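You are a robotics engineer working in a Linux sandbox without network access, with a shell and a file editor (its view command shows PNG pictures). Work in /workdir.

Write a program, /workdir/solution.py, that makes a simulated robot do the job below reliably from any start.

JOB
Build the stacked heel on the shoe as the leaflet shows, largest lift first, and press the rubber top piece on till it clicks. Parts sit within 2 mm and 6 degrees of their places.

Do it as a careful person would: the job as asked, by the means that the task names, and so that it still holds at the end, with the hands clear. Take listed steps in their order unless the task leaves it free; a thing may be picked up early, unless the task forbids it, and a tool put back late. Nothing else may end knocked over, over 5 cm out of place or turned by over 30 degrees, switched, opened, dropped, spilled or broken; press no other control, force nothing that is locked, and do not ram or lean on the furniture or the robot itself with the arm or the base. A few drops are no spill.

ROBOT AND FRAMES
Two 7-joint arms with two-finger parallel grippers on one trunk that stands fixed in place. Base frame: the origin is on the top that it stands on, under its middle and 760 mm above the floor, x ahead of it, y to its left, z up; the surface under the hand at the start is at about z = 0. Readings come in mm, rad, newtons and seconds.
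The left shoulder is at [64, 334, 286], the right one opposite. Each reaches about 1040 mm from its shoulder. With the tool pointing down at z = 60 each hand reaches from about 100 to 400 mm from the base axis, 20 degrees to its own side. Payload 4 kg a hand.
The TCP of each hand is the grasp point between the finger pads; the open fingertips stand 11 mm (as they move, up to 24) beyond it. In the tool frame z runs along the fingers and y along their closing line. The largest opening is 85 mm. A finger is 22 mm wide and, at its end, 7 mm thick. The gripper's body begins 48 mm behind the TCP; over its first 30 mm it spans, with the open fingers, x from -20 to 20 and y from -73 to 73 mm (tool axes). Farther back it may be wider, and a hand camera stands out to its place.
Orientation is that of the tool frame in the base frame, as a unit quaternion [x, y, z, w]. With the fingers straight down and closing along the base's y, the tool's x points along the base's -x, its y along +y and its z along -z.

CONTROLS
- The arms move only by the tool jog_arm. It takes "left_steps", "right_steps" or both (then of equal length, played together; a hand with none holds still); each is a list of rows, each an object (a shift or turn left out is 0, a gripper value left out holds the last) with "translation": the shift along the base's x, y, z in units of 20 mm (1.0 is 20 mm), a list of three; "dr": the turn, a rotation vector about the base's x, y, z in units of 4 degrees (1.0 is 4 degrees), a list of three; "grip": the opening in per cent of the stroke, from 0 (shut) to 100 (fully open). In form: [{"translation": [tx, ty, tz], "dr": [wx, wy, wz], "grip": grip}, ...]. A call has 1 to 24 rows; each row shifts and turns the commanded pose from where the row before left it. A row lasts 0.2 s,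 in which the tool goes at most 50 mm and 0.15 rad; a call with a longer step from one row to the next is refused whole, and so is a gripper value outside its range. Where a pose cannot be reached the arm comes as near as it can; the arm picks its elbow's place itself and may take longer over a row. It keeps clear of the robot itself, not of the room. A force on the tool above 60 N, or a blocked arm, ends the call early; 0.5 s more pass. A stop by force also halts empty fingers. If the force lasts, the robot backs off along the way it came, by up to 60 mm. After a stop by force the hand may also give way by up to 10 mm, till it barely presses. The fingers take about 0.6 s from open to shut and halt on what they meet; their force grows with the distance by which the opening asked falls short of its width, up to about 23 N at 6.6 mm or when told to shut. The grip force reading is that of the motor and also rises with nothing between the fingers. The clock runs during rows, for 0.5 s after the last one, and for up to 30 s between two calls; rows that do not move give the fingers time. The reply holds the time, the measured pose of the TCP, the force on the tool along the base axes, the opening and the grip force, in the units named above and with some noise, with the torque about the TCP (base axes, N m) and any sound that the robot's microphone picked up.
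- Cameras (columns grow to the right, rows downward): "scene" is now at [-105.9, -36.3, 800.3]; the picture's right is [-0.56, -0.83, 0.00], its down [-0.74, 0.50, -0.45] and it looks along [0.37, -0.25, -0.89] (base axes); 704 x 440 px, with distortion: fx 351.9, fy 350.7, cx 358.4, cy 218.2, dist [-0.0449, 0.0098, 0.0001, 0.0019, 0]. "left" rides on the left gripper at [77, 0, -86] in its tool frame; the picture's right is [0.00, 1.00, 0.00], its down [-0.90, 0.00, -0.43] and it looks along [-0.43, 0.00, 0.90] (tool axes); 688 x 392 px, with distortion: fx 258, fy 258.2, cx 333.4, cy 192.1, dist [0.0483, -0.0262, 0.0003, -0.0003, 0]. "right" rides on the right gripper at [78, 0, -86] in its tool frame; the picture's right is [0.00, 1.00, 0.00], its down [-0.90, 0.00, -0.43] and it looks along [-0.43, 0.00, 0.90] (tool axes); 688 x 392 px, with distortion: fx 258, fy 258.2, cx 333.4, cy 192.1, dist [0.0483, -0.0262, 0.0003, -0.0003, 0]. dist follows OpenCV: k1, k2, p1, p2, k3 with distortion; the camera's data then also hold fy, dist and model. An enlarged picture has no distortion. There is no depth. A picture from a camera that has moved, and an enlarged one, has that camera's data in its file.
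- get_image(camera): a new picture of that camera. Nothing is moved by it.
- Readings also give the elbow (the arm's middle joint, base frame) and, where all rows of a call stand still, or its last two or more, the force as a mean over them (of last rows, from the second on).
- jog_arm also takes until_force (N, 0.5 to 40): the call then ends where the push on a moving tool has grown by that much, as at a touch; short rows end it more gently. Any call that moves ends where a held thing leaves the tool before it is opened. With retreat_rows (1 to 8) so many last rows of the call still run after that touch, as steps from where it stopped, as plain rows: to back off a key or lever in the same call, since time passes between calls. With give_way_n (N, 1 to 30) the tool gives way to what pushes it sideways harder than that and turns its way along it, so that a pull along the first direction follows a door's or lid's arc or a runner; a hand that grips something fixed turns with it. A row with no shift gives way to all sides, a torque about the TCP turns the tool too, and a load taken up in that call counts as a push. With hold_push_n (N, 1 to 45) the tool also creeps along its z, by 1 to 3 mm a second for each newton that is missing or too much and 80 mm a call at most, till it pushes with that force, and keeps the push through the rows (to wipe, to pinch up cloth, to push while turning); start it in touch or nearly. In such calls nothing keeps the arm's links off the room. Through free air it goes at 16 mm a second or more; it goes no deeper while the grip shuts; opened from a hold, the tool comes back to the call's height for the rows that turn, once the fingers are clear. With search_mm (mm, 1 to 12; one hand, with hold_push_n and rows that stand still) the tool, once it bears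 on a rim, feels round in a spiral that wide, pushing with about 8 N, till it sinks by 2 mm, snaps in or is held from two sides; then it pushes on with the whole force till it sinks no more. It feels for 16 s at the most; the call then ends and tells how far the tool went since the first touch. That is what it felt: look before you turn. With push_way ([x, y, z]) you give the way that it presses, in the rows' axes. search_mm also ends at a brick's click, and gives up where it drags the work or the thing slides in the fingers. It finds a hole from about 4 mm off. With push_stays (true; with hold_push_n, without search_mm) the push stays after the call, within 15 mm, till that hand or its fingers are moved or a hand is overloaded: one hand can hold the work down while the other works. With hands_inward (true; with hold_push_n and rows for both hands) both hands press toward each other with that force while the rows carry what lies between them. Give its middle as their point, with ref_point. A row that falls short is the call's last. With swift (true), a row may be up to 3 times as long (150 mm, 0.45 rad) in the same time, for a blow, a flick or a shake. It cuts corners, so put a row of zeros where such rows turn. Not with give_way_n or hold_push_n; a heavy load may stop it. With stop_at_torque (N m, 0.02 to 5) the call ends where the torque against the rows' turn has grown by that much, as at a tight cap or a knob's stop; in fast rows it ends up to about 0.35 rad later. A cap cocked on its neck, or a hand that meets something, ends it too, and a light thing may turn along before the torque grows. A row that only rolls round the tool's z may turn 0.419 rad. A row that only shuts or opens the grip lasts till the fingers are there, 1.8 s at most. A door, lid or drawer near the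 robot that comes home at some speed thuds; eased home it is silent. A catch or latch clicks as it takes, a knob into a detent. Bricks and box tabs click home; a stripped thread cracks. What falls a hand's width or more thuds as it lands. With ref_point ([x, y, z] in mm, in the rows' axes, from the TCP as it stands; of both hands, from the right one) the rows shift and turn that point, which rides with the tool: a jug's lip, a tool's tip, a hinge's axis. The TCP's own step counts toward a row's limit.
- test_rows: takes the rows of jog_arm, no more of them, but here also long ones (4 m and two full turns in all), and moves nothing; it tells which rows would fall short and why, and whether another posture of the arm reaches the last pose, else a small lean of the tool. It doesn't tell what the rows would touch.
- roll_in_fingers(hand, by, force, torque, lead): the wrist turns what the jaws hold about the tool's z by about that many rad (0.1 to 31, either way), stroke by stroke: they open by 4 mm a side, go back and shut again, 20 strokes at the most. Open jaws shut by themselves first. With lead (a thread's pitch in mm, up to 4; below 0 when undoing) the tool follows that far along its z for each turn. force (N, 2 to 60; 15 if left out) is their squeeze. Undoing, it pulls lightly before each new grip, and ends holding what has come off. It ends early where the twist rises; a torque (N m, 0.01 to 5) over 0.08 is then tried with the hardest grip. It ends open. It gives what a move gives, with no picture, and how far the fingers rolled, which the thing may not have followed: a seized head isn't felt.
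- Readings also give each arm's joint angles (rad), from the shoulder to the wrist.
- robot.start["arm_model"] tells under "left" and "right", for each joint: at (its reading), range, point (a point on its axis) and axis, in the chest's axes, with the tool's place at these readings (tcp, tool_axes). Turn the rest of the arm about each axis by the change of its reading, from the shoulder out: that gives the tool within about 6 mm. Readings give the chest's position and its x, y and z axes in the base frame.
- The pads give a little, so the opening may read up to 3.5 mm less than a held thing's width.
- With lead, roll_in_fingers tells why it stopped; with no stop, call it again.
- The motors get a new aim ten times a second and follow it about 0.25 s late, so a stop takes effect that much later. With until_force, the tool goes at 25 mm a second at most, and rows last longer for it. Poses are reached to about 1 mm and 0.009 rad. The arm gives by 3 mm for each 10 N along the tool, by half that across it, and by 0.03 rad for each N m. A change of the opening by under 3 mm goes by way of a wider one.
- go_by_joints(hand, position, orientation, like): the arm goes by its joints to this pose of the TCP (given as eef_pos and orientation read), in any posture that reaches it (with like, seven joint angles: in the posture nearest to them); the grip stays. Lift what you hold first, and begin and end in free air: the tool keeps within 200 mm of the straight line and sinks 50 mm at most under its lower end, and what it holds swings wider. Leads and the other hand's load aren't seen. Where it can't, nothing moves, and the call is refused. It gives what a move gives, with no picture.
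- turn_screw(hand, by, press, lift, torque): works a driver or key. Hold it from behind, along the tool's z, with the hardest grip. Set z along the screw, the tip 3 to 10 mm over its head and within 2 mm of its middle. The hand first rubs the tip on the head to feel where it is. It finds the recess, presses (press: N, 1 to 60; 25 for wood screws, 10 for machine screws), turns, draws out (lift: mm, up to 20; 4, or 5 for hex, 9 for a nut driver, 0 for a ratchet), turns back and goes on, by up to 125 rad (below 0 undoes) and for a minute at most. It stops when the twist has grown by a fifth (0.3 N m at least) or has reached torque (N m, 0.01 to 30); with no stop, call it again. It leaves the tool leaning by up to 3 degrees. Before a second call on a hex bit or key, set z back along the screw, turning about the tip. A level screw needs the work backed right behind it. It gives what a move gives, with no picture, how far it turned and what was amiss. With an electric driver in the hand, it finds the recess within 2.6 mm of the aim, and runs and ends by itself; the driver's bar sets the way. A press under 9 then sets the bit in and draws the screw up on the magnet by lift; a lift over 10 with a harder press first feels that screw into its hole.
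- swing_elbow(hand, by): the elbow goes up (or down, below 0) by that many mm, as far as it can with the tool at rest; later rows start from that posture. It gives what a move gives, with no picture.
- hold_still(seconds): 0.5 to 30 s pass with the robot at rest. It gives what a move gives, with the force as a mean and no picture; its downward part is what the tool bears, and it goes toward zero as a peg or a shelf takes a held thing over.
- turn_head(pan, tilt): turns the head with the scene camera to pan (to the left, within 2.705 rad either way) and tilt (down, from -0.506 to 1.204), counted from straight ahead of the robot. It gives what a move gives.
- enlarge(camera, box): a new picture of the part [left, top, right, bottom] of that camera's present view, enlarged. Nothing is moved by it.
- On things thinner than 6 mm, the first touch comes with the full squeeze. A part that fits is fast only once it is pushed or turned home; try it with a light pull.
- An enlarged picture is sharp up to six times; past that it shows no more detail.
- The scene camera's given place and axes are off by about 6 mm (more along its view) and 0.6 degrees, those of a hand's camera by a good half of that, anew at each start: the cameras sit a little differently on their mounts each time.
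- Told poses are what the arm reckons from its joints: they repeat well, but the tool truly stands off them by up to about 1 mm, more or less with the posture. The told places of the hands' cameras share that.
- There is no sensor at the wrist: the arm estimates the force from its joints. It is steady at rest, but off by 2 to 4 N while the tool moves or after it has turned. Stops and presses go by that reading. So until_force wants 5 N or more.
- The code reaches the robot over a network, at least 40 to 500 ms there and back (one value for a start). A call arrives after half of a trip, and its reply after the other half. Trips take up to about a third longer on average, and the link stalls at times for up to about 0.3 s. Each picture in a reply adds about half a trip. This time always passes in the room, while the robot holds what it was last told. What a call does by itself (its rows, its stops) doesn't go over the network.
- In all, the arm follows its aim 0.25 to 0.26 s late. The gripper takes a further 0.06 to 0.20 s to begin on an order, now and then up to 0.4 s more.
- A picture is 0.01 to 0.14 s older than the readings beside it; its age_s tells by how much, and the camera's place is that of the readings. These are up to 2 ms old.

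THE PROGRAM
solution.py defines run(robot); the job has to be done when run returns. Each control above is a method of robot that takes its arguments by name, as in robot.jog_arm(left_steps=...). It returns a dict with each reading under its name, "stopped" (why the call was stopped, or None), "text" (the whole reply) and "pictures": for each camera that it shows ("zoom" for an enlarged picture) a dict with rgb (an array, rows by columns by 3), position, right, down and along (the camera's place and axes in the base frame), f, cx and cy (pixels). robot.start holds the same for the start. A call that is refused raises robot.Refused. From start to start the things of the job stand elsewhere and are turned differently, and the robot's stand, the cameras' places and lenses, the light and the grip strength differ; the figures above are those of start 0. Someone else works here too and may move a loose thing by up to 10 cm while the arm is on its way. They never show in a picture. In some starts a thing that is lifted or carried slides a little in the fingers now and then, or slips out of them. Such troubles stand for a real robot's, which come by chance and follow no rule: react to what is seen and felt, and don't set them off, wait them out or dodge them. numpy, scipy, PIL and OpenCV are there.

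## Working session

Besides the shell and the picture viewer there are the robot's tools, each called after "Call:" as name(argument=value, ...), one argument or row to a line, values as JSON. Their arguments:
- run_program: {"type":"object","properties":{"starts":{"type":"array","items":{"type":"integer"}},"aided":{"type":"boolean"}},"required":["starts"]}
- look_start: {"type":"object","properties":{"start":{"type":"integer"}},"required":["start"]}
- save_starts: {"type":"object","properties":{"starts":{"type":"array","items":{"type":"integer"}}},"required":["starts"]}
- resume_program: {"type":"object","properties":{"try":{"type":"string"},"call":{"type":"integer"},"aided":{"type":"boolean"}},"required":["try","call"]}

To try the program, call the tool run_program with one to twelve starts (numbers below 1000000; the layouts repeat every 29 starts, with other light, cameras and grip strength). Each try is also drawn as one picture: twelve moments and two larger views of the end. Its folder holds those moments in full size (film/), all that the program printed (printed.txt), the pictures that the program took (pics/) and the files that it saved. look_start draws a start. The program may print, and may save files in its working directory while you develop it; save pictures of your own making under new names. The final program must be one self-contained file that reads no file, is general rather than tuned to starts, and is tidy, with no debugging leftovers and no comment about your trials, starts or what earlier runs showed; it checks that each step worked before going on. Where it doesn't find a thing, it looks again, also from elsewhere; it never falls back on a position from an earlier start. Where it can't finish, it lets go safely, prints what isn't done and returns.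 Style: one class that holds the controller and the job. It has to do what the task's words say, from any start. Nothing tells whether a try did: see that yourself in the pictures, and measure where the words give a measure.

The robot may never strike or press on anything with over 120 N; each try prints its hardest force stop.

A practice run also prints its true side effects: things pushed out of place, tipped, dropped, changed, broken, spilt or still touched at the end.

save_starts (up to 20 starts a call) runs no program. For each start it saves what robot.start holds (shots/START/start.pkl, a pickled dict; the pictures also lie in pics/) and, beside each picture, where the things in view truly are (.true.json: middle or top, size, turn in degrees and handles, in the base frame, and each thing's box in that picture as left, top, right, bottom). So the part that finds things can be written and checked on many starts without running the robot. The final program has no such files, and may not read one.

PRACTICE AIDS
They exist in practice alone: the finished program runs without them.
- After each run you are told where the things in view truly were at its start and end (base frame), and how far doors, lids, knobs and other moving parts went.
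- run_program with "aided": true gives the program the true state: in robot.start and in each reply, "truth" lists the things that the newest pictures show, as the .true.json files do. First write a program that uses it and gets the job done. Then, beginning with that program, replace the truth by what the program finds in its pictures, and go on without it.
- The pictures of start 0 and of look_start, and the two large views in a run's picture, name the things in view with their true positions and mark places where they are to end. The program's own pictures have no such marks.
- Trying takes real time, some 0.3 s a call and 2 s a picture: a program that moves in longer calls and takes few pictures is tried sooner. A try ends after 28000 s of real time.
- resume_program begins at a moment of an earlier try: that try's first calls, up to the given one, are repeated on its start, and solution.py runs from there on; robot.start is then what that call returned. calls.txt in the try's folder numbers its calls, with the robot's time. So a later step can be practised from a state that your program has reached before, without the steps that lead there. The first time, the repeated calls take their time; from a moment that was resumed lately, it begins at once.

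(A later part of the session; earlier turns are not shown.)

```bash
cd /workdir; sed -n 420,840p dev/main.py
```

```text
                for by in (step + 2, -step - 2))
            scores = np.clip(inside - outside, -0.15, 0.15).mean(1)
            if scores.max() > best:
                best, sheet = scores.max(), (places[scores.argmax()], axes)
    return sheet if best > 0.06 else None


def find_pins(view, heel, reach):
    """The heel's exact pose from the pins' tips (cones with a flat end), or None."""
    step, tips = 0.1, []
    for sign in (-1, 1):
        guess = heel[0] + sign * PIN_GAP / 2 * heel[1][:, 0]
        image, edges, corner = plan_view(view, guess, [reach + 3] * 2, step)
        shoulder = plan_view(view, guess - 1.2 * UP, [reach + 3] * 2, step)[1]
        score = (ring_score(edges, 1.02 / step) + ring_score(shoulder, 2.05 / step)) / 2
        tips.append([(cells(score, peak), corner + step * lift_3d(summit(score, peak)))
                     for peak in peaks(score, 0.25, 5)])
    best, found = 0.8, None
    for rear_score, rear in tips[0]:
        for front_score, front in tips[1]:
            line = front - rear
            place = view.place + ((rear + front) / 2 - view.place) * PIN_GAP / np.linalg.norm(line)
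            axes = turn(np.arctan2(line[1], line[0]) * UP)
            twist = np.degrees(np.linalg.norm(turn_between(heel[1], axes)))
            if rear_score + front_score > best and abs(place[2] - heel[0][2]) < reach and twist < reach:
                best, found = rear_score + front_score, (place, axes)
    return found


def edge_profiles(view, model, values, offsets, weigh):
    """Across each point of a model's outline: how it moves with the values, and the edges there."""
    points, normals, tangents = model(values)
    pixels = project(view, points)
    across = (project(view, points + 0.1 * tangents) - pixels) @ [[0, -1], [1, 0]]
    across *= np.sign(((project(view, points + 0.1 * normals) - pixels) * across).sum(1))[:, None]
    scale = view.focal[0] / ((points - view.place) @ view.axes[:, 2:])
    across *= scale / (np.linalg.norm(across, axis=1, keepdims=True) + 1e-9)
    slope = np.stack([((project(view, model(values + 1e-4 * unit)[0]) - pixels) * across).sum(1)
                      for unit in np.eye(len(values))], 1) / (1e-4 * scale ** 2)

    image = cv2.GaussianBlur(view.rgb, (0, 0), 1.0)
    inside, colours, outside = (sample(image, pixels[:, None] + across[:, None] * (offsets + side)[:, None])
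                                for side in (-0.8, 0, 0.8))
    change = np.linalg.norm(gaussian_filter1d(np.sqrt(colours + 10), 2.5, axis=1, order=1), axis=2)
    change /= (offsets[1] - offsets[0]) * scale
    crest = (change / (maximum_filter(change, (1, 21)) + 1e-6)) ** 2
    merit = crest * change ** 2 / (change ** 2 + 0.15 ** 2) * weigh(inside, outside)
    return slope, change, merit * in_picture(view, pixels)[:, None]


def fit_outline(views, model, spread, reaches, weigh):
    """Moves a model's outline onto the pictures' edges; gives its values and the share that fits.

    model(values) gives points, outward normals and tangents; spread is how far each value may be
    from 0; weigh(inside, outside) tells from the colours beside an edge whether it can be the one.
    """
    values, random, step = np.zeros(len(spread)), np.random.default_rng(0), 0.05
    prior = np.diag((0.4 / np.array(spread, float)) ** 2)
    for reach in reaches:
        count = int(reach / step)
        offsets = np.arange(-count, count + 1) * step
        profiles = [edge_profiles(view, model, values, offsets, weigh) for view in views]
        slope, change, merit = (np.vstack(rows) for rows in zip(*profiles))

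        each = np.arange(len(slope))
        drawn = random.integers(len(slope), size=(800, len(values) + 1))
        a, b = slope[drawn], offsets[merit.argmax(1)][drawn]
        trials = np.linalg.solve(a.transpose(0, 2, 1) @ a + prior,
                                 (np.einsum("nij,ni->nj", a, b) - prior @ values)[..., None])[..., 0]
        trials[0] = 0
        hits = np.clip(np.rint(trials @ slope.T / step).astype(int) + count, 0, 2 * count)
        move = trials[merit[each, hits].sum(1).argmax()]
        for _ in range(6):
            hit = (change * (np.abs(offsets - (slope @ move)[:, None]) < 0.6)).argmax(1)
            miss = offsets[hit] - slope @ move
            weighted = slope.T * merit[each, hit] * np.maximum(1 - (miss / 0.6) ** 2, 0) ** 2
            move = np.linalg.solve(weighted @ slope + prior, weighted @ offsets[hit] - prior @ values)
        values = values + move
    return values, np.mean((np.abs(miss) < 0.4) & (merit[each, hit] > 0.15))


def fit_part(views, part, guess, spread, reach, shown=None):
    """A part's exact pose near a guess, and the share of its outline that fits.

    spread is in the part's axes: three shifts in mm and three turns in degrees. Blur makes dark
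    things look smaller, so the outline may also shrink or swell a little. Where a sliver of the
    part's flank shows, its lower edge is the plainer one.
    """
    points, normals = outline(part, 1.0)
    if shown is not None:
        points, normals = points[shown(points)], normals[shown(points)]
    colour = face_colour(views[0], part, guess)
    if len(views) == 1:
        eye = placed(invert(guess), views[0].place)
        flank = ((eye - points) * normals).sum(1) * part.thick / eye[2]
        points[(flank > 0) & (flank < 1.5), 2] = -part.thick

    def pose_at(values):
        return compose(guess, (values[:3], turn(np.radians(values[3:6]))))

    def model(values):
        pose = pose_at(values)
        return placed(pose, points + values[6] * normals), normals @ pose[1].T, np.cross(UP, normals) @ pose[1].T

    def own_colour(inside, _outside):
        return likeness(inside, colour, 0.09, 0.25)

    swell = 0.2 if spread[2] < 1 or len(views) > 1 else 0.02
    values, share = fit_outline(views, model, (*spread, swell), (reach, reach / 2, 1.2), own_colour)
    return pose_at(values), share * (abs(values[6]) < 0.8)


# ---------------------------------------------------------------- the robot and its job

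class HeelBuilder:
    def __init__(self, robot):
        self.robot = robot
        self.state = robot.start
        self.aim = self.tool()       # the pose that the arm was last told
        self.seen = self.aim         # the tool's pose in the last picture
        self.told_mounts = {}        # the camera's told pose in the tool frame, once a reading
        self.mount = None            # the camera's measured pose in the tool frame
        self.lens = self.view_of(robot.start["pictures"]["right"])
        self.white = None            # the table's colour
        self.heel = None
        self.leaflet = []            # a box round it, once it is found
        self.places = {}             # the pose at which each loose part was last seen
        self.posts = {}              # the pose that each part had on its post
        self.colours = {}
        self.loose = list(PARTS)     # the first of them is the one being worked on
        self.grasp = None            # how the fingers hold it
        self.taken_at = None         # the tool's pose when they took it
        self.clicked = False         # whether a click has been heard since
        self.failed = []             # the sides of the grasps that have failed where it lies

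        model = robot.start["arm_model"]["right"]
        chest = np.array(robot.start["chest position"]), np.array(robot.start["chest axes"]).T
        self.joint_zero, self.joint_range = np.array(model["at"]), np.array(model["range"])
        self.joint_points = np.array(model["point"]) @ chest[1].T + chest[0]
        self.joint_axes = np.array(model["axis"]) @ chest[1].T
        self.tool_zero = compose(chest, (np.array(model["tcp"]), np.array(model["tool_axes"]).T))

    # ------------------------------------------------------------ moving

    def tool(self, hand="right"):
        return (np.array(self.state[hand + "_eef_pos"], float),
                Rotation.from_quat(self.state[hand + "_orientation"]).as_matrix())

    @staticmethod
    def rows_through(poses, step, swing=0.12):
        rows = []
        for start, end in zip(poses, poses[1:]):
            shift, twist = end[0] - start[0], turn_between(start[1], end[1])
            count = int(max(np.linalg.norm(shift) / step, np.linalg.norm(twist) / swing)) + 1
            rows += [{"translation": (shift / count / 20).tolist(),
                      "dr": (np.degrees(twist) / count / 4).tolist()}] * count
        return rows

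    def jog(self, rows, **limits):
        self.state = self.robot.jog_arm(right_steps=rows, **limits)
        self.clicked |= any(sound in self.state["text"] for sound in ("snap", "click"))

    def move(self, *poses, step=35.0, **limits):
        """Goes straight through the poses; tells whether the hand came to the last one."""
        rows = self.rows_through((self.aim,) + poses, step)
        for done in range(0, len(rows), 24):
            self.jog(rows[done:done + 24], **limits)
            if self.state["stopped"]:
                break
        return self.arrived(poses[-1])

    def arrived(self, goal):
        """Keeps track of the arm's aim, which is the goal unless the hand was stopped or fell short."""
        place, axes = self.tool()
        off = max(np.linalg.norm(place - goal[0]), 120 * np.linalg.norm(turn_between(goal[1], axes)))
        there = not self.state["stopped"] and off < 4 + 0.4 * np.linalg.norm(self.state["right_contact_force"])
        self.aim = goal if there else (place, axes)
        return there

    def travel(self, *poses, step=35.0):
        if not self.move(*poses, step=step):
            raise Retry(f"the hand fell short ({self.state['stopped'] or 'out of reach'})")

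    def rise(self):
        if self.aim[0][2] < TRAVEL_HEIGHT - 1:
            self.move(at_height(self.aim, TRAVEL_HEIGHT))

    def swing_to(self, pose, joints=None):
        """Takes the empty hand, well above the work, to a pose in a chosen posture."""
        if joints is None:
            joints = self.posture_for([pose])[1]
        if joints is None:
            raise Retry("a pose is out of reach")
        self.rise()
        try:
            self.state = self.robot.go_by_joints(
                hand="right", position=pose[0].tolist(), like=joints.tolist(),
                orientation=Rotation.from_matrix(pose[1]).as_quat().tolist())
        except self.robot.Refused as refusal:
            raise Retry(f"no way to a pose ({refusal})")
        if not self.state["stopped"]:
            self.state = self.robot.hold_still(seconds=0.5)
        if not self.arrived(pose):
            raise Retry(f"the hand fell short ({self.state['stopped']})")

    def grip(self, opening):
        self.jog([{"grip": float(np.clip(100 * opening / STROKE, 0, 100))}])

    def holds(self):
        return (self.grasp is not None and abs(self.state["right_width"] - self.grasp.width) < 3.5
                and self.state["right_grip_force"] > 5)

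    def carry(self, *poses, step=30.0):
        there = self.move(*poses, step=step)
        if not self.holds():
            raise Retry("it slipped out of the fingers")
        if not there:
            raise Retry("the hand fell short")

    def park_left_hand(self):
        start = self.tool("left")
        rows = self.rows_through([start, shifted(start, [-15, 0, 25]), (np.array(LEFT_REST), start[1])], 40)
        self.state = self.robot.jog_arm(left_steps=rows[:24])

    # ------------------------------------------------------------ planning

    def arm_at(self, joints):
        """The tool's pose at these joint angles, and each joint's point and axis."""
        link, points, axes = (np.zeros(3), np.eye(3)), [], []
        turns = turn(self.joint_axes * (joints - self.joint_zero)[:, None])
        for point, axis, bend in zip(self.joint_points, self.joint_axes, turns):
            points.append(link[0] + link[1] @ point)
            axes.append(link[1] @ axis)
            link = compose(link, (point - bend @ point, bend))
        return compose(link, self.tool_zero), np.array(points), np.array(axes)

    def wrist_from_shoulder(self, pose):
        wrist = (self.joint_points[5] - self.tool_zero[0]) @ self.tool_zero[1]
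        return pose[0] + pose[1] @ wrist - self.joint_points[1]

    def solve_arm(self, pose, seed):
        """Joint angles near the seed, clear of their ends and with the elbow high, or None."""
        upright = np.array([0, 0, 3.0, 0, 0, 0, 0])

        def miss(joints):
            place, axes = self.arm_at(joints)[0]
            return np.r_[place - pose[0], 300 * turn_between(pose[1], axes), upright @ joints]

        def slope(joints):
            (place, _), points, axes = self.arm_at(joints)
            return np.vstack([np.cross(axes, place - points).T, 300 * axes.T, upright])

        margin = np.array([0.1, 0.1, 0.1, 0.04, 0.1, 0.06, 0.12])
        low, high = self.joint_range[:, 0] + margin, self.joint_range[:, 1] - margin
        fit = least_squares(miss, np.clip(seed, low + 0.01, high - 0.01), slope, (low, high), max_nfev=40)
        return fit.x if np.linalg.norm(fit.fun[:6]) < 1.5 else None

    def posture_for(self, poses):
        """The least swing of the elbow that takes the arm through the poses, and its first posture.

        The wrist's roll ends just where the camera faces the shoulder, so both its sides are tried.
        """
        wrist = self.wrist_from_shoulder(poses[0])
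        heading = np.arctan2(wrist[1], wrist[0])
        roll = (yaw_of(poses[0][1]) - heading) % (2 * np.pi)
        best = np.inf, None
        for seed_roll in (roll, roll - 2 * np.pi):
            if abs(seed_roll) > 4.4:
                continue
            way = [np.array([heading, 0.6, 0, 1.9, 0, 1.1, seed_roll])]
            for pose in poses:
                way.append(self.solve_arm(pose, way[-1]))
                if way[-1] is None:
                    break
            else:
                swing = max(abs(joints[2]) for joints in way)
                swing += 0.03 * abs(way[1][6] - self.state["right_joint angles"][6])
                if swing < best[0]:
                    best = swing, way[1]
        return best

    def stack(self):
        return sum(part.thick for part in PARTS if part not in self.loose)

    def seat(self):
        """The place of the part that is next."""
        return shifted(self.heel, (self.stack() + self.loose[0].thick - PIN_LENGTH) * UP)

    def obstacles(self):
        """Boxes round the table and all on it, but for the part that is being worked on."""
        boxes = [((np.zeros(3), np.eye(3)), [-2000, -2000, -100], [2000, 2000, 0]), *self.leaflet,
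                 (at_height(self.heel, 0), [-45, -42, -100], [160, 42, BOARD]),
                 (self.heel, [-36, -30, -200], [25, 30, self.stack() - PIN_LENGTH]),
                 (self.heel, [-12, -2, -200], [12, 2, 0])]
        boxes += [(self.heel, [rear[0], min(rear[2], front[2]), -200],
                   [front[0], max(rear[1], front[1]), (rear[3] + front[3]) / 2 - PIN_LENGTH])
                  for rear, front in zip(SOLE[6:], SOLE[7:])]
        boxes += [((self.joint_points[0], turn(angle * UP)), [-48, -20, -200], [48, 20, 200])
                  for angle in np.radians([0, 45, 90, 135])]
        for part, pose in self.posts.items():
            foot = at_height((placed(pose, middle_of(part)), pose[1]), 0)
            boxes += [(foot, [-37, -45, -100], [37, 45, BOARD]), (foot, [-15, -15, -100], [17, 15, POST])]
        return boxes + [box_round(part, pose) for part, pose in self.places.items() if part != self.loose[0]]

    def grasps(self, part, pose):
        """The grasps that leave the hand room at a loose part, each with its cost."""
        boxes, options = self.obstacles(), []
        deep = part.thick + (1 if part == TOP_PIECE else min(6, PIN_LENGTH - self.stack() - 8))
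        for side, lean in product((0, -90, 90, 180), range(0, 56, 5)):
            choices = []
            for depth, cost in ((deep, 0), (part.thick + 1, 0.4), (part.thick - 1, 0.9)):
                grasp = make_grasp(part, side, lean, depth)
                take = compose(pose, grasp.held)
                if take[1][2, 2] > -0.55 or not self.within_span(take):
                    continue
                hull = np.vstack([hand_points(grasp.width + SLACK), hand_points(grasp.width)])
                tips, body = (gap_to_boxes(placed(take, hull[which]), boxes)
                              for which in (hull[:, 2] > -15, hull[:, 2] <= -15))
                if tips > -3.5 and body > 3:
                    cost += 0.8 * max(0.9 - tips, 0) + max(14 - body, 0) / 4
                    cost += abs(lean - (25 if depth > part.thick else 15)) / 20
                    cost += 1.2 * (side % 180 > 0) + 2 * self.failed.count(side)
                    choices.append((cost, grasp))
            options += sorted(choices, key=first)[:1]
        return options

    def within_span(self, pose, least=250):
        return least < np.linalg.norm(self.wrist_from_shoulder(pose)) < 720

    def low_way(self, grasp, start, end):
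        """Poses that carry a part no higher than it needs to clear all things, so that it cannot fall far."""
        rim = outline(self.loose[0], 8.0)[0] - self.loose[0].thick * UP
        hull = np.vstack([hand_points(grasp.width), placed(invert(grasp.held), np.vstack([rim, rim * [0.5, 0.5, 1]]))])
        boxes, twist = self.obstacles(), turn_between(start[1], end[1])
        count = int(max(np.linalg.norm((end[0] - start[0])[:2]) / 25, np.linalg.norm(twist) / 0.2)) + 2
        way, height = [], start[0][2] + 20
        for share in np.linspace(0, 1, count)[:-1]:
            pose = at_height((start[0] + share * (end[0] - start[0]), turn(share * twist) @ start[1]), height)
            for _ in range(60):
                if way and np.linalg.norm(self.wrist_from_shoulder(pose)) < 256:
                    pose = shifted(pose, self.wrist_from_shoulder(pose) * [0.02, 0.02, 0])
                elif gap_to_boxes(placed(pose, hull), boxes) < 13 and pose[0][2] < 190:
                    pose = shifted(pose, 6 * UP)
                else:
                    break
            if way and pose[0][2] > height:
                way.append(at_height(way[-1], pose[0][2]))
            way.append(pose)
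            height = pose[0][2]
        height = max(height, end[0][2])
        return way + [at_height(way[-1], height), at_height(end, height), end]

    def beside_pins(self, grasp):
        """Where the camera sees the pins past the held part."""
        aside = turn(np.radians(grasp.side) * UP) @ [45 if grasp.side % 180 else 58, 0, 24]
        return compose(self.heel, shifted(grasp.held, aside))

    def plans(self, part):
        """Ways to take a part to the heel, best first; then ways to lay it on a free post, better turned.

        Each is the grasp, the goal if that is a post, the poses passed and the posture to begin in.
        """
        pose, boxes = self.places[part], self.obstacles()
        grasps = self.grasps(part, pose)
        posts = [placed(post, middle_of(owner)) + (part.thick - owner.thick) * UP for owner, post in self.posts.items()
                 if all(np.linalg.norm(post[0] - other[0]) > 75 for key, other in self.places.items() if key != part)]
        posts.sort(key=lambda post: np.linalg.norm(post - pose[0]))
        headings = [self.heel[1] @ turn(np.radians(angle) * UP) for angle in (0, 30, -30, 60, -60, 90, -90)]
        for goal in [None] + [(post - axes @ middle_of(part), axes) for axes in headings for post in posts[:3]]:
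            options = []
            for cost, grasp in grasps:
                take, put = compose(pose, grasp.held), compose(goal or self.seat(), grasp.held)
                body = placed(shifted(put, 3 * UP), hand_points(grasp.width + SLACK))
                if self.within_span(put) and gap_to_boxes(body[hand_points(0)[:, 2] < -15], boxes) > 0:
                    options.append((cost + 0.6 * (not all(self.within_span(p, 262) for p in (take, put))), grasp))
            found = []
            for cost, grasp in sorted(options, key=first)[:12]:
                if len(found) >= 3 and cost > min(plan[0] for plan in found):
                    break
                take, put = compose(pose, grasp.held), compose(goal or self.seat(), grasp.held)
                way = self.low_way(grasp, take, shifted(put, 20 * UP) if goal else self.beside_pins(grasp))
                poses = [at_height(take, TRAVEL_HEIGHT), take, *way[2::len(way) // 5 + 1], put]
                if part == TOP_PIECE and not goal:
                    poses.append(touching_pose(self.seat()[0], put[1]))
                swing, joints = self.posture_for(poses)
                if swing < 1.5:
                    found.append((cost + swing, grasp, goal, poses, joints))
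            yield from (plan[1:] for plan in sorted(found, key=first))

    def pushes(self, part):
        """Ways to push a hemmed-in part into the open with the shut fingers, as plans with no grasp."""
        boxes = self.obstacles()[1:]
        rim = placed(self.places[part], outline(part, 2.0)[0] - part.thick / 2 * UP)
        options = []
        for heading, reach in product(range(0, 360, 15), (40, 70)):
            way = turn(np.radians(heading) * UP)[:, 0]
            gaps = [gap_to_boxes(rim + by * way, boxes) for by in np.linspace(0, reach, 8)]
            if min(gaps) < min(gaps[0], 0) - 1.5:
                continue
            span = np.linalg.norm((rim.mean(0) + reach * way - self.joint_points[0])[:2])
            rear = rim[np.argmin(rim @ way)]
            behind = rim.mean(0) + ((rear - rim.mean(0)) @ way - 14) * way
            behind[2] = max(rear[2], 3)
            for quarter, lean in product(range(4), (0, 12, 25, 40)):
                start = touching_pose(behind, tool_axes(heading + 90 * quarter, lean))
                poses = [at_height(start, TRAVEL_HEIGHT)] + [shifted(start, by * way) for by in (0, 25, reach + 8)]
                gap = min(gap_to_boxes(placed(pose, hand_points(0)), boxes) for pose in poses)
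                gap = min(gap, gap_to_boxes(placed(start, hand_points(0)), [box_round(part, self.places[part])]) + 9)
                if gap > 1 and all(self.within_span(pose) for pose in poses):
                    options.append((min(gaps[-1], 40) + 0.3 * min(span, 270) + 2 * min(gap, 12), poses))
        for _, poses in sorted(options, key=first, reverse=True)[:40]:
            swing, joints = self.posture_for(poses)
            if swing < 1.5:
                yield None, None, poses, joints

    def in_reach(self, *poses):
        rows = self.rows_through((self.aim,) + poses, 1000, 1.5)
        return "every row is in reach" in self.robot.test_rows(right_steps=rows)["text"]

    # ------------------------------------------------------------ looking
```

```bash
cd /workdir; sed -n 840,1250p dev/main.py
```

```text
    def view_of(self, picture):
        """A picture from the hand's camera, with the camera where it has been measured to sit."""
        view = plain_view(picture)
        self.told_mounts[self.state["time_s"]] = compose(invert(self.tool()), (view.place, view.axes))
        self.seen = compose((view.place, view.axes), invert(self.told_mount()))
        place, axes = self.camera_at(self.seen)
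        return view._replace(place=place, axes=axes)

    def told_mount(self):
        places, axes = zip(*self.told_mounts.values())
        return np.mean(places, 0), Rotation.from_matrix(np.array(axes)).mean().as_matrix()

    def camera_at(self, tool):
        return compose(tool, self.mount or self.told_mount())

    def look(self):
        return self.view_of(self.robot.get_image(camera="right")["pictures"]["right"])

    def look_at(self, point, half):
        """An enlarged picture of what lies within `half` of a point."""
        place, axes = self.camera_at(self.tool())
        around = point + half * np.array([[1, 0, 0], [-1, 0, 0], [0, 1, 0], [0, -1, 0]])
        pixels = project(self.lens._replace(place=place, axes=axes), around)
        size = np.array(self.lens.rgb.shape[1::-1])
        reach = np.clip(np.ptp(pixels, axis=0) / 2, 33, size / 2)
        middle = np.clip(pixels.mean(0), reach, size - reach)
        box = np.r_[np.ceil(middle - reach), np.floor(middle + reach)].tolist()
        return self.view_of(self.robot.enlarge(camera="right", box=box)["pictures"]["zoom"])

    def calibrate_camera(self):
        """Finds how the camera really sits from where it sees the open fingertips."""
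        points, normals, tangents = finger_outline(self.state["right_width"])
        view = self.look_at(self.tool()[0], 58)._replace(place=np.zeros(3), axes=np.eye(3))
        told = self.told_mount()

        def mount_at(values):
            return compose(told, (values[:3], turn(np.radians(values[3]) * UP)))

        def model(values):
            place, axes = mount_at(values)
            return (points - place) @ axes, normals @ axes, tangents @ axes

        def darker(inside, outside):
            return np.clip(3 * (1 - inside.sum(2) / (outside.sum(2) + 1)), 0, 1)

        values, share = fit_outline([view], model, (12, 12, 12, 1), (12, 5, 1), darker)
        if share > 0.8:
            self.mount = mount_at(values)

    def spots_from(self, lookout, colour=None):
        """Goes to a lookout; gives its picture and the spots in it where no part is known to be."""
        try:
            self.swing_to((np.array([*lookout, TRAVEL_HEIGHT]), tool_axes(0, VIEW_LEAN)))
        except Retry:
            return None, []
        if self.mount is None:
            self.calibrate_camera()
        if self.mount is None:
            return None, []
        view = self.look()
        if self.white is None:
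            self.white = np.median(view.rgb[:view.rgb.shape[0] // 2].reshape(-1, 3), 0)
        if self.heel is None:
            self.heel = find_heel(view, self.white)
        return view, find_spots(view, POST + PARTS[0].thick, self.white, colour)

    def is_new(self, view, point, colour):
        """Whether what is seen at this point is neither the hand, nor the leaflet, nor a known part."""
        hand = [(self.seen, [-40, -76, -150], [28, 76, -40]),
                (self.seen, [-14, 38, -60], [14, 68, 12]),
                (self.seen, [-14, -68, -60], [14, -38, 12])]
        known = [on_level(view, placed(pose, middle_of(part)), point[2])
                 for part, pose in self.places.items() if part.colour == colour]
        return (gap_to_boxes(np.linspace(view.place, point, 150), hand + self.leaflet) > 0
                and all(np.linalg.norm(other - point) > 14 for other in known))

    def has_colour(self, view, part, pose):
        return name_colour(face_colour(view, part, pose), self.white) == part.colour

    def note_on_post(self, view, parts, point):
        """Notes which of the parts, if any, an enlarged picture shows on a post near a point."""
        fits = []
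        for part in parts:
            _, rough = best_match(view, part, point, [POST + part.thick], attitudes([0]), 12)
            fits.append((part, *fit_part([view], part, rough, LYING, 4)))
        part, pose, share = max(fits, key=lambda fit: fit[2])
        if share > 0.68 and self.has_colour(view, part, pose):
            self.places[part] = self.posts[part] = pose
            self.colours[part] = face_colour(view, part, pose)

    def note_leaflet(self):
        """Finds the leaflet with the head's camera, so that the hand can keep clear of it."""
        pan, tilt = self.robot.start["head pan, tilt"]
        for aside in (0, 0.4, -0.4):
            if aside:
                self.robot.turn_head(pan=pan + aside, tilt=tilt)
            view = plain_view(self.robot.get_image(camera="scene")["pictures"]["scene"])
            sheet = find_leaflet(view, np.array([*LOOKOUTS[0], 0.0]))
            if sheet is not None:
                half = SHEET[1] / 2 + 10
                self.leaflet = [(sheet, [0, -half, -130], [SHEET[0], half, 15])]
                return

    def survey(self):
        """Looks over the table, from one place after another, for the shoe and the parts on posts."""
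        self.places = {}
        for lookout in LOOKOUTS:
            view, spots = self.spots_from(lookout)
            scores = [max([best_match(view, part, spot, [spot[2]], attitudes([0]), 9)[0]
                           for part in self.missing(colour)], default=0) for spot, colour in spots]
            for score, (spot, colour) in sorted(zip(scores, spots), key=first, reverse=True):
                if score > 0.6 and self.missing(colour) and self.is_new(view, spot, colour):
                    self.note_on_post(self.look_at(spot, 55), self.missing(colour), spot)
            if self.heel is not None and len(self.places) == len(self.loose):
                return
        if self.heel is None:
            raise Trouble("the shoe was not found" if self.mount else "the camera could not be checked")

    def missing(self, colour):
        return [part for part in self.loose if part.colour == colour and part not in self.places]

    def inspect(self, part, point):
        """Looks from two sides at what may be the part, however it lies, and notes it if it is."""
        outward = complex(*(point - self.joint_points[0])[:2])
        side = np.angle(outward, deg=True) * (abs(outward) < 150)
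        ahead, left, _ = turn(np.radians(side) * UP).T
        over = point + max(30, 170 - abs(outward)) * ahead, tool_axes(side, VIEW_LEAN)
        away_from_shoe = left * np.sign((point - self.heel[0]) @ left)
        poses = [at_height(shifted(over, aside * away_from_shoe), LOOK_HEIGHT) for aside in (-25, 65)]
        while min(gap_to_boxes(placed(pose, hand_points(STROKE)), self.obstacles()) for pose in poses) < 15:
            poses = [shifted(pose, 20 * UP) for pose in poses]
        views = []
        try:
            self.swing_to(at_height(poses[0], TRAVEL_HEIGHT), self.posture_for(poses)[1])
            for pose in poses:
                if not self.in_reach(pose):
                    self.swing_to(at_height(pose, TRAVEL_HEIGHT))
                self.travel(pose)
                views.append(self.look_at(point, 62))
        except Retry:
            return
        pose, share = pose_from_two(views, part, point)
        if share > 0.78 and self.has_colour(views[0], part, pose):
            sunk = placed(pose, outline(part, 4.0)[0] - part.thick * UP)[:, 2].min()
            self.places[part] = shifted(pose, -min(sunk, 0) * UP)

    def candidates(self, view, spots, part):
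        """The points in a lookout's picture that are most like the part, at any slant."""
        matches = [best_match(view, part, spot, (15, 55, 95), attitudes(SLANTS), 9)
                   for spot, colour in spots if colour == part.colour and self.is_new(view, spot, colour)]
        points = []
        for score, pose in sorted(matches, key=first, reverse=True):
            point = placed(pose, middle_of(part))
            if score > 0.5 and self.is_new(view, point, part.colour) and all(
                    np.linalg.norm(on_level(view, other, point[2]) - point) > 20 for other in points):
                points.append(point)
        return points[:5]

    def search(self, part):
        """Finds a part that has fallen or has been moved."""
        near = self.aim[0][:2]
        for lookout in sorted(LOOKOUTS, key=lambda place: np.linalg.norm(place - near)):
            found = []
            for point in self.candidates(*self.spots_from(lookout, self.colours.get(part)), part):
                view = self.look_at(point, 55)
                _, rough = best_match(view, part, point, range(5, 130, 20), attitudes(SLANTS), 12)
                pose, share = fit_part([view], part, rough, FALLEN, 3)
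                point = placed(pose, middle_of(part))
                if share > 0.6 and self.has_colour(view, part, pose) and self.is_new(view, point, part.colour):
                    found.append((share, on_level(view, point, max(point[2], part.thick))))
                    if share > 0.9:
                        break
            for _, point in sorted(found, key=first, reverse=True):
                self.inspect(part, point)
                if part in self.places:
                    return
        raise Trouble(f"the {part.name} is not to be seen")

    def over_heel(self, height):
        """A pose from which the camera looks down on the heel, with the TCP that far over the pins."""
        return compose(self.heel, (np.array([35.0, 0, height]), tool_axes(0, VIEW_LEAN)))

    def measure_heel(self):
        self.swing_to(at_height(self.over_heel(0), TRAVEL_HEIGHT))
        for aside in (0, 25, -25):
            self.travel(shifted(self.over_heel(45), aside * self.heel[1][:, 1]))
            heel = find_pins(self.look_at(self.heel[0], 24), self.heel, 9)
            if heel is not None:
                self.heel = heel
                return
        raise Trouble("the pins were not found")

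    def measure_hold(self, part):
        """Measures anew how the part lies in the fingers; gives its pose in the heel's frame."""
        held = self.grasp.held
        view = self.look_at(compose(self.tool(), invert(held))[0], 44)

        def clear_of_pads(points):
            local = np.abs(placed(invert(held), points))
            return (local[:, 1] < self.grasp.width / 2 - 2) | (local[:, 0] > 15)

        closing = np.abs(held[1][:, 1])
        spread = np.r_[8 - 7 * closing, 0.3 + 2 * closing + UP]
        guess = compose(self.seen, invert(held))
        pose, share = fit_part([view], part, guess, spread, 10, clear_of_pads)
        if share < 0.5:
            raise Retry("it is not seen in the fingers")
        self.grasp = self.grasp._replace(held=compose(invert(pose), self.seen))
        return compose(invert(self.heel), pose)

    def is_seated(self, part):
        """Whether a picture from above shows the part on the pins."""
        seat = shifted(self.seat(), CATCH * (part == TOP_PIECE) * UP)
        view = self.look_at(seat[0], 42)
        pose, share = fit_part([view], part, seat, LYING, 4)
        return (share > 0.6 and self.at_seat(pose) and self.has_colour(view, part, pose)
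                and (part == TOP_PIECE or find_pins(view, self.heel, 4) is not None))

    def at_seat(self, pose):
        place, axes = compose(invert(self.seat()), pose)
        return np.linalg.norm(place[:2]) < 2.5 and -3 < place[2] < 4.5 and np.linalg.norm(turn_between(np.eye(3), axes)) < 0.1

    # ------------------------------------------------------------ the steps of the job

    def approach(self, part):
        """Brings the open fingers over the part, in a posture that also reaches its goal."""
        ways = [self.plans(part), self.pushes(part)]
        for grasp, goal, poses, joints in chain(*(ways if len(self.failed) < 2 else ways[::-1])):
            try:
                self.swing_to(poses[0], joints)
            except Retry:
                continue
            if self.in_reach(*poses[1:]):
                return grasp, goal, poses
        raise Trouble(f"no grasp reaches the {part.name}")

    def look_again(self, part, half):
        """Measures a loose part once more, as it may have been moved meanwhile."""
        before = self.places.pop(part)
        view = self.look_at(before[0], half)
        _, rough = best_match(view, part, placed(before, middle_of(part)),
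                              [placed(before, middle_of(part))[2]], before[1][None], 9)
        pose, share = fit_part([view], part, rough, LYING, 4)
        if share < 0.6 or not self.has_colour(view, part, pose):
            self.grip(STROKE)
            self.survey()
            raise Retry("it is no longer where it was")
        self.places[part] = pose

    def pick(self, part, grasp):
        self.travel(at_height(self.aim, LOOK_HEIGHT))
        self.look_again(part, 55)
        self.grip(grasp.width + SLACK)
        self.travel(shifted(compose(self.places[part], grasp.held), 35 * UP))
        self.look_again(part, 45)
        take = compose(self.places.pop(part), grasp.held)
        self.failed.append(grasp.side)
        if not self.move(shifted(take, 20 * UP), take, step=5, until_force=8):
            if self.aim[0][2] > take[0][2] + 2:
                raise Retry("the fingers met something beside it")
            self.travel(shifted(self.aim, 0.5 * UP))
        self.grip(0)
        self.grasp, self.taken_at, self.clicked = grasp, self.aim, False
        if not self.holds():
            raise Retry("the fingers did not close on it")
        self.failed = []

    def push(self, part, start, end):
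        del self.places[part]
        self.failed = []
        self.grip(0)
        self.travel(shifted(start, 30 * UP))
        if self.move(start, step=5, until_force=8):
            self.move(end, step=5, until_force=8)
        self.clear_hand()

    def let_go(self):
        self.grip(self.grasp.width + SLACK)
        self.grasp = None
        self.move(at_height(self.aim, max(self.heel[0][2] + 45, self.aim[0][2])), step=25)
        self.grip(STROKE)

    def lay_down(self, put):
        self.carry(*self.low_way(self.grasp, self.aim, shifted(put, 20 * UP)))
        self.move(put, step=4, until_force=8)
        self.let_go()

    def line_up(self, part):
        """Brings the held part's holes just over the pins; gives the gap that is left."""
        for attempt in range(7):
            place, axes = self.measure_hold(part)
            miss, twist = (part.thick + 3) * UP - place, turn_between(axes, np.eye(3))
            if np.linalg.norm(miss * [1, 1, 0.25]) + 10 * abs(twist[2]) < 0.5 + 0.12 * attempt:
                return place[2] - part.thick
            # The slant is only roughly seen and the holes are wide, so a small one is left as it is.
            twist[:2] *= np.linalg.norm(twist[:2]) > 0.05
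            pivot, spin = placed(self.heel, place), turn(self.heel[1] @ twist)
            self.carry((pivot + self.heel[1] @ miss + spin @ (self.aim[0] - pivot), spin @ self.aim[1]), step=6)
        raise Retry("it does not lie still in the fingers")

    def free_depth(self, part):
        """How far the held part can go down the pins before it or a fingertip meets the stack."""
        tips = placed(self.grasp.held, pad_points(self.grasp.width))[:, 2].min()
        return PIN_LENGTH - self.stack() - max(-tips - part.thick + 0.5, CATCH * (part == TOP_PIECE), 0)

    def thread(self, part):
        """Takes the held part to the heel and lowers it along the pins."""
        self.carry(*self.low_way(self.grasp, self.aim, self.beside_pins(self.grasp)))
        pins = find_pins(self.look_at(self.heel[0], 18), self.heel, 3)
        self.heel = pins or self.heel
        self.carry(compose(shifted(self.heel, (part.thick + 14) * UP), self.grasp.held), step=20)
        for _ in range(6):
            gap = self.line_up(part)
            above, entry = self.aim, min(self.free_depth(part) + 0.5, 7)
            if entry < 2.5:
                raise Retry("it has slid too deep into the fingers")
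            free = self.move(shifted(above, -(gap + entry) * UP), step=1.5, until_force=9)
            if not self.holds():
                raise Retry("it slipped out of the fingers")
            place, _ = self.measure_hold(part)
            if np.linalg.norm(place[:2]) < (1.8 if free else 1.1) and part.thick - place[2] > entry - 3:
                rest = place[2] - part.thick + self.free_depth(part)
                if rest > 1.5:
                    self.move(shifted(self.aim, -rest * UP), step=4, until_force=12)
                return
            self.carry(shifted(above, 6 * UP), step=6)
        raise Retry("it does not go onto the pins")

    def clear_hand(self):
        """After a mishap, puts back what the fingers hold and takes them up out of the way."""
        if self.holds():
            try:
                self.lay_down(self.taken_at)
            except Retry:
                if self.holds():
                    self.move(at_height(self.aim, 20), step=5, until_force=8)
        if self.grasp is not None:
            self.let_go()
        self.rise()
        self.grip(STROKE)

    def set_on(self, part):
        """Gets a part onto the pins, from wherever it is or falls."""
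        for _ in range(10):
            try:
                if part not in self.places:
                    self.search(part)
                    if self.at_seat(self.places[part]):
                        del self.places[part]
                        return
                grasp, goal, poses = self.approach(part)
                if grasp is None:
                    self.push(part, poses[1], poses[-1])
                    continue
                self.pick(part, grasp)
                if goal:
                    self.lay_down(poses[-1])
                    self.places[part] = goal
                    continue
                self.thread(part)
                self.let_go()
                if self.is_seated(part):
                    return
                raise Retry("it is not seen on the pins")
            except Retry as reason:
                print(f"Trying again with the {part.name}: {reason}.")
                self.clear_hand()
        raise Trouble(f"the {part.name} could not be set on")

    def press_top_piece(self):
        """Presses with the shut fingers, harder each time, till the top piece has clicked home."""
        home = touching_pose(self.seat()[0], self.aim[1])
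        self.grip(0)
        self.travel(shifted(home, 25 * UP), shifted(home, 8 * UP))
        for depth in (6, 9, 12):
            self.move(shifted(home, -depth * UP), step=1.0)
            if self.clicked or self.state["stopped"]:
                break
        proud = self.tool()[0][2] - home[0][2]
        self.move(shifted(home, 25 * UP), step=8)
        self.grip(STROKE)
        return proud < CATCH / 2 and self.is_seated(TOP_PIECE)

    def build(self):
        self.park_left_hand()
        self.note_leaflet()
        self.survey()
        self.measure_heel()
        for part in PARTS:
            self.set_on(part)
            if part == TOP_PIECE and not self.press_top_piece():
                raise Trouble("the top piece did not click home")
            self.loose.remove(part)

    def run(self):
        try:
            self.build()
            print("The heel is built.")
        except (Trouble, Retry, self.robot.Refused) as reason:
            print(f"Not done: {', '.join(part.name for part in self.loose)} ({reason}).")
        self.clear_hand()


def run(robot):
    HeelBuilder(robot).run()
```

```bash
cd /workdir; cat dev/wrap.py dev/ed.py dev/lg; awk 'length>110 {print FILENAME": "FNR": "length}' dev/main.py; ls runs
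```

```text
# ---- development wrapper
import pickle, time, traceback
_LOG=[];_V=[];_CUR={}
def _f(x):
    if isinstance(x,View): return 'view%d'%next((i for i,v in enumerate(_V) if v['id']==id(x.rgb)),-1)
    if isinstance(x,Part): return x.name
    if isinstance(x,Grasp): return str(tuple(x[:2]))+_f(x.held[0])
    if isinstance(x,tuple) and len(x)==2 and getattr(x[1],'shape',0)==(3,3):
        return '<%s %s>'%(np.round(x[0],1).tolist(),np.round(Rotation.from_matrix(x[1]).as_euler('xyz',degrees=True),1).tolist())
    if isinstance(x,(tuple,list)): return '('+', '.join(map(_f,x[:12]))+')'
    if isinstance(x,dict): return '{'+', '.join(_f(k)+': '+_f(v) for k,v in x.items())+'}'
    if isinstance(x,np.ndarray): return str(np.round(x.astype(float),2).tolist())
    if isinstance(x,(float,np.floating)): return '%.2f'%x
    if callable(x): return 'fn'
    return str(x)
def _wrap(fn,name,skip=0,args=True):
    def g(*a,**k):
        try: r=fn(*a,**k)
        except Exception as e:
            _LOG.append('%s raised %r'%(name,e)); raise
        _LOG.append('%s%s -> %s'%(name,_f(a[skip:]) if args else '',_f([p[0] for p in r]) if name=='plan_grasps' else _f(r))); return r
    return g
for _n in ('fit_part','find_pins','find_heel','pose_from_two','find_leaflet'): globals()[_n]=_wrap(globals()[_n],_n)
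for _n in ('calibrate_camera','search','inspect','is_seated','lay_down','approach','look_again','measure_hold','thread','check_seat','set_on','in_reach','press_top_piece','push','pick','put_down','turn_over','pushx'):
    if hasattr(HeelBuilder,_n): setattr(HeelBuilder,_n,_wrap(getattr(HeelBuilder,_n),_n,1))
_vo=HeelBuilder.view_of
_KEEP=[]
def _view_of(s,p,*a,**k):
    v=_vo(s,p,*a,**k);_KEEP.append(v.rgb);_V.append(dict(id=id(v.rgb),v=(v.rgb.astype(np.uint8),)+tuple(v[1:]),tool=s.tool(),width=s.state['right_width'],truth=_CUR.get('truth'),white=getattr(s,'white',None),heel=getattr(s,'heel',None)));return v
HeelBuilder.view_of=_view_of
class _Robot:
    def __init__(s,r): s.r=r;s.start=r.start;s.Refused=r.Refused;s.n=0;s.T={}
    def __getattr__(s,name):
        def g(**k):
            s.n+=1
            try: r=getattr(s.r,name)(**k)
            except Exception as e:
                _LOG.append('  #%d %s REFUSED %s'%(s.n,name,e)); raise
            t='  #%d %s %s'%(s.n,name,{a:b for a,b in k.items() if a in('until_force','hold_push_n')} or '')
            if 'time_s' in r:
                t+=' t=%s p=%s F=%s w=%s/%s q=%s'%(r['time_s'],r['right_eef_pos'],r['right_contact_force'],r['right_width'],r['right_grip_force'],np.round(r['right_joint angles'],1).tolist())
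                t+=' '.join(' | '+l for l in r['text'].split('\n') if not l.startswith(('left','right_e','right_o','right_c','right_f','right_w','right_g','right_j','right_m','right j','chest','head','time')))
            if name=='test_rows': t+=r['text']
            if r.get('stopped'): t+=' STOPPED '+str(r['stopped'])
            if r.get('pictures'): t+=' view%d'%len(_V)
            if r.get('truth'):
                _CUR['truth']=r['truth']
                for th in r['truth']:
                    if 'heel' in th['name'] or 'rubber' in th['name'] or (th['name']=='leaflet' and th['centre'][1]<300):
                        v=(th['centre'],th['yaw'],th['tilt'])
                        if s.T.get(th['name'],v)!=v: t+='\n      TRUE %s %s'%(th['name'],v)
                        s.T[th['name']]=v
            _LOG.append(t);return r
        return g
def run(robot):
    t=time.time();b=HeelBuilder(_Robot(robot))
    try: b.run()
    except Exception: print(traceback.format_exc()[-600:])
    _LOG.append('mount_error %s real %.0f cpu %.0f'%(_f(b.mount),time.time()-t,time.process_time()))
    open('log.txt','w').write('\n'.join(_LOG)+'\n');pickle.dump(_V,open('views.pkl','wb'))
import re
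P='/workdir/dev/main.py'
class Ed:
    def __init__(s): s.t=open(P).read()
    def rep(s,a,b,n=1):
        assert s.t.count(a)>=1,('missing',a)
        assert n==0 or s.t.count(a)==n,('count',s.t.count(a),a)
        s.t=s.t.replace(a,b)
    def fn(s,name,new):
        """replace a def (with decorators) by new text"""
        m=re.search(r'^( *)(@staticmethod\n *)?def %s\('%name,s.t,re.M);assert m,name
        ind=len(m[1]);lines=s.t[m.end():].split('\n');k=1
        while k<len(lines) and (not lines[k].strip() or len(lines[k])-len(lines[k].lstrip())>ind): k+=1
        while not lines[k-1].strip(): k-=1
        rest='\n'.join(lines[k:])
        s.t=s.t[:m.start()]+(new.strip('\n')+'\n'+rest if new.strip() else rest.lstrip('\n'))
    def save(s):
        open(P,'w').write(s.t);compile(s.t,'main','exec')
        open('/workdir/solution.py','w').write(s.t+open('/workdir/dev/wrap.py').read())
#!/bin/bash
# lg run start-pattern nlines
f=$(ls -d /workdir/runs/$1 | head -1)/log.txt
sed -e 's/ q=\[[^]]*\]//' $f | grep -v -E "^  #.*enlarge|^find_shapes|^in_reach|test_rows every" | awk -v P="$2" '$0~P{p=1} p' | head -${3:-50} | cut -c1-${4:-240}
dev/main.py: 354: 111
dev/main.py: 403: 111
dev/main.py: 522: 113
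dev/main.py: 595: 111
dev/main.py: 752: 119
dev/main.py: 784: 119
dev/main.py: 785: 118
dev/main.py: 788: 112
dev/main.py: 794: 114
dev/main.py: 825: 115
dev/main.py: 827: 117
dev/main.py: 1009: 111
dev/main.py: 1061: 126
dev/main.py: 1138: 112
003_start0
004_start0
005_start0
005_start15
005_start2
005_start25
005_start5
005_start7
006_start0
007_start0
008_start0
009_start0
009_start1
009_start3
010_start0
010_start2
010_start4
010_start5
010_start6
010_start7
011_start14
011_start18
011_start22
011_start27
011_start3
011_start9
012_start0
012_start1
012_start10
012_start11
012_start2
012_start8
013_start10
013_start12
013_start13
013_start15
013_start2
013_start23
014_start15
014_start16
014_start17
014_start19
014_start20
014_start21
014_start24
014_start25
014_start26
014_start28
014_start5
014_start7
015_start12
015_start15
015_start23
015_start8
016_start15
016_start19
016_start23
016_start3
```

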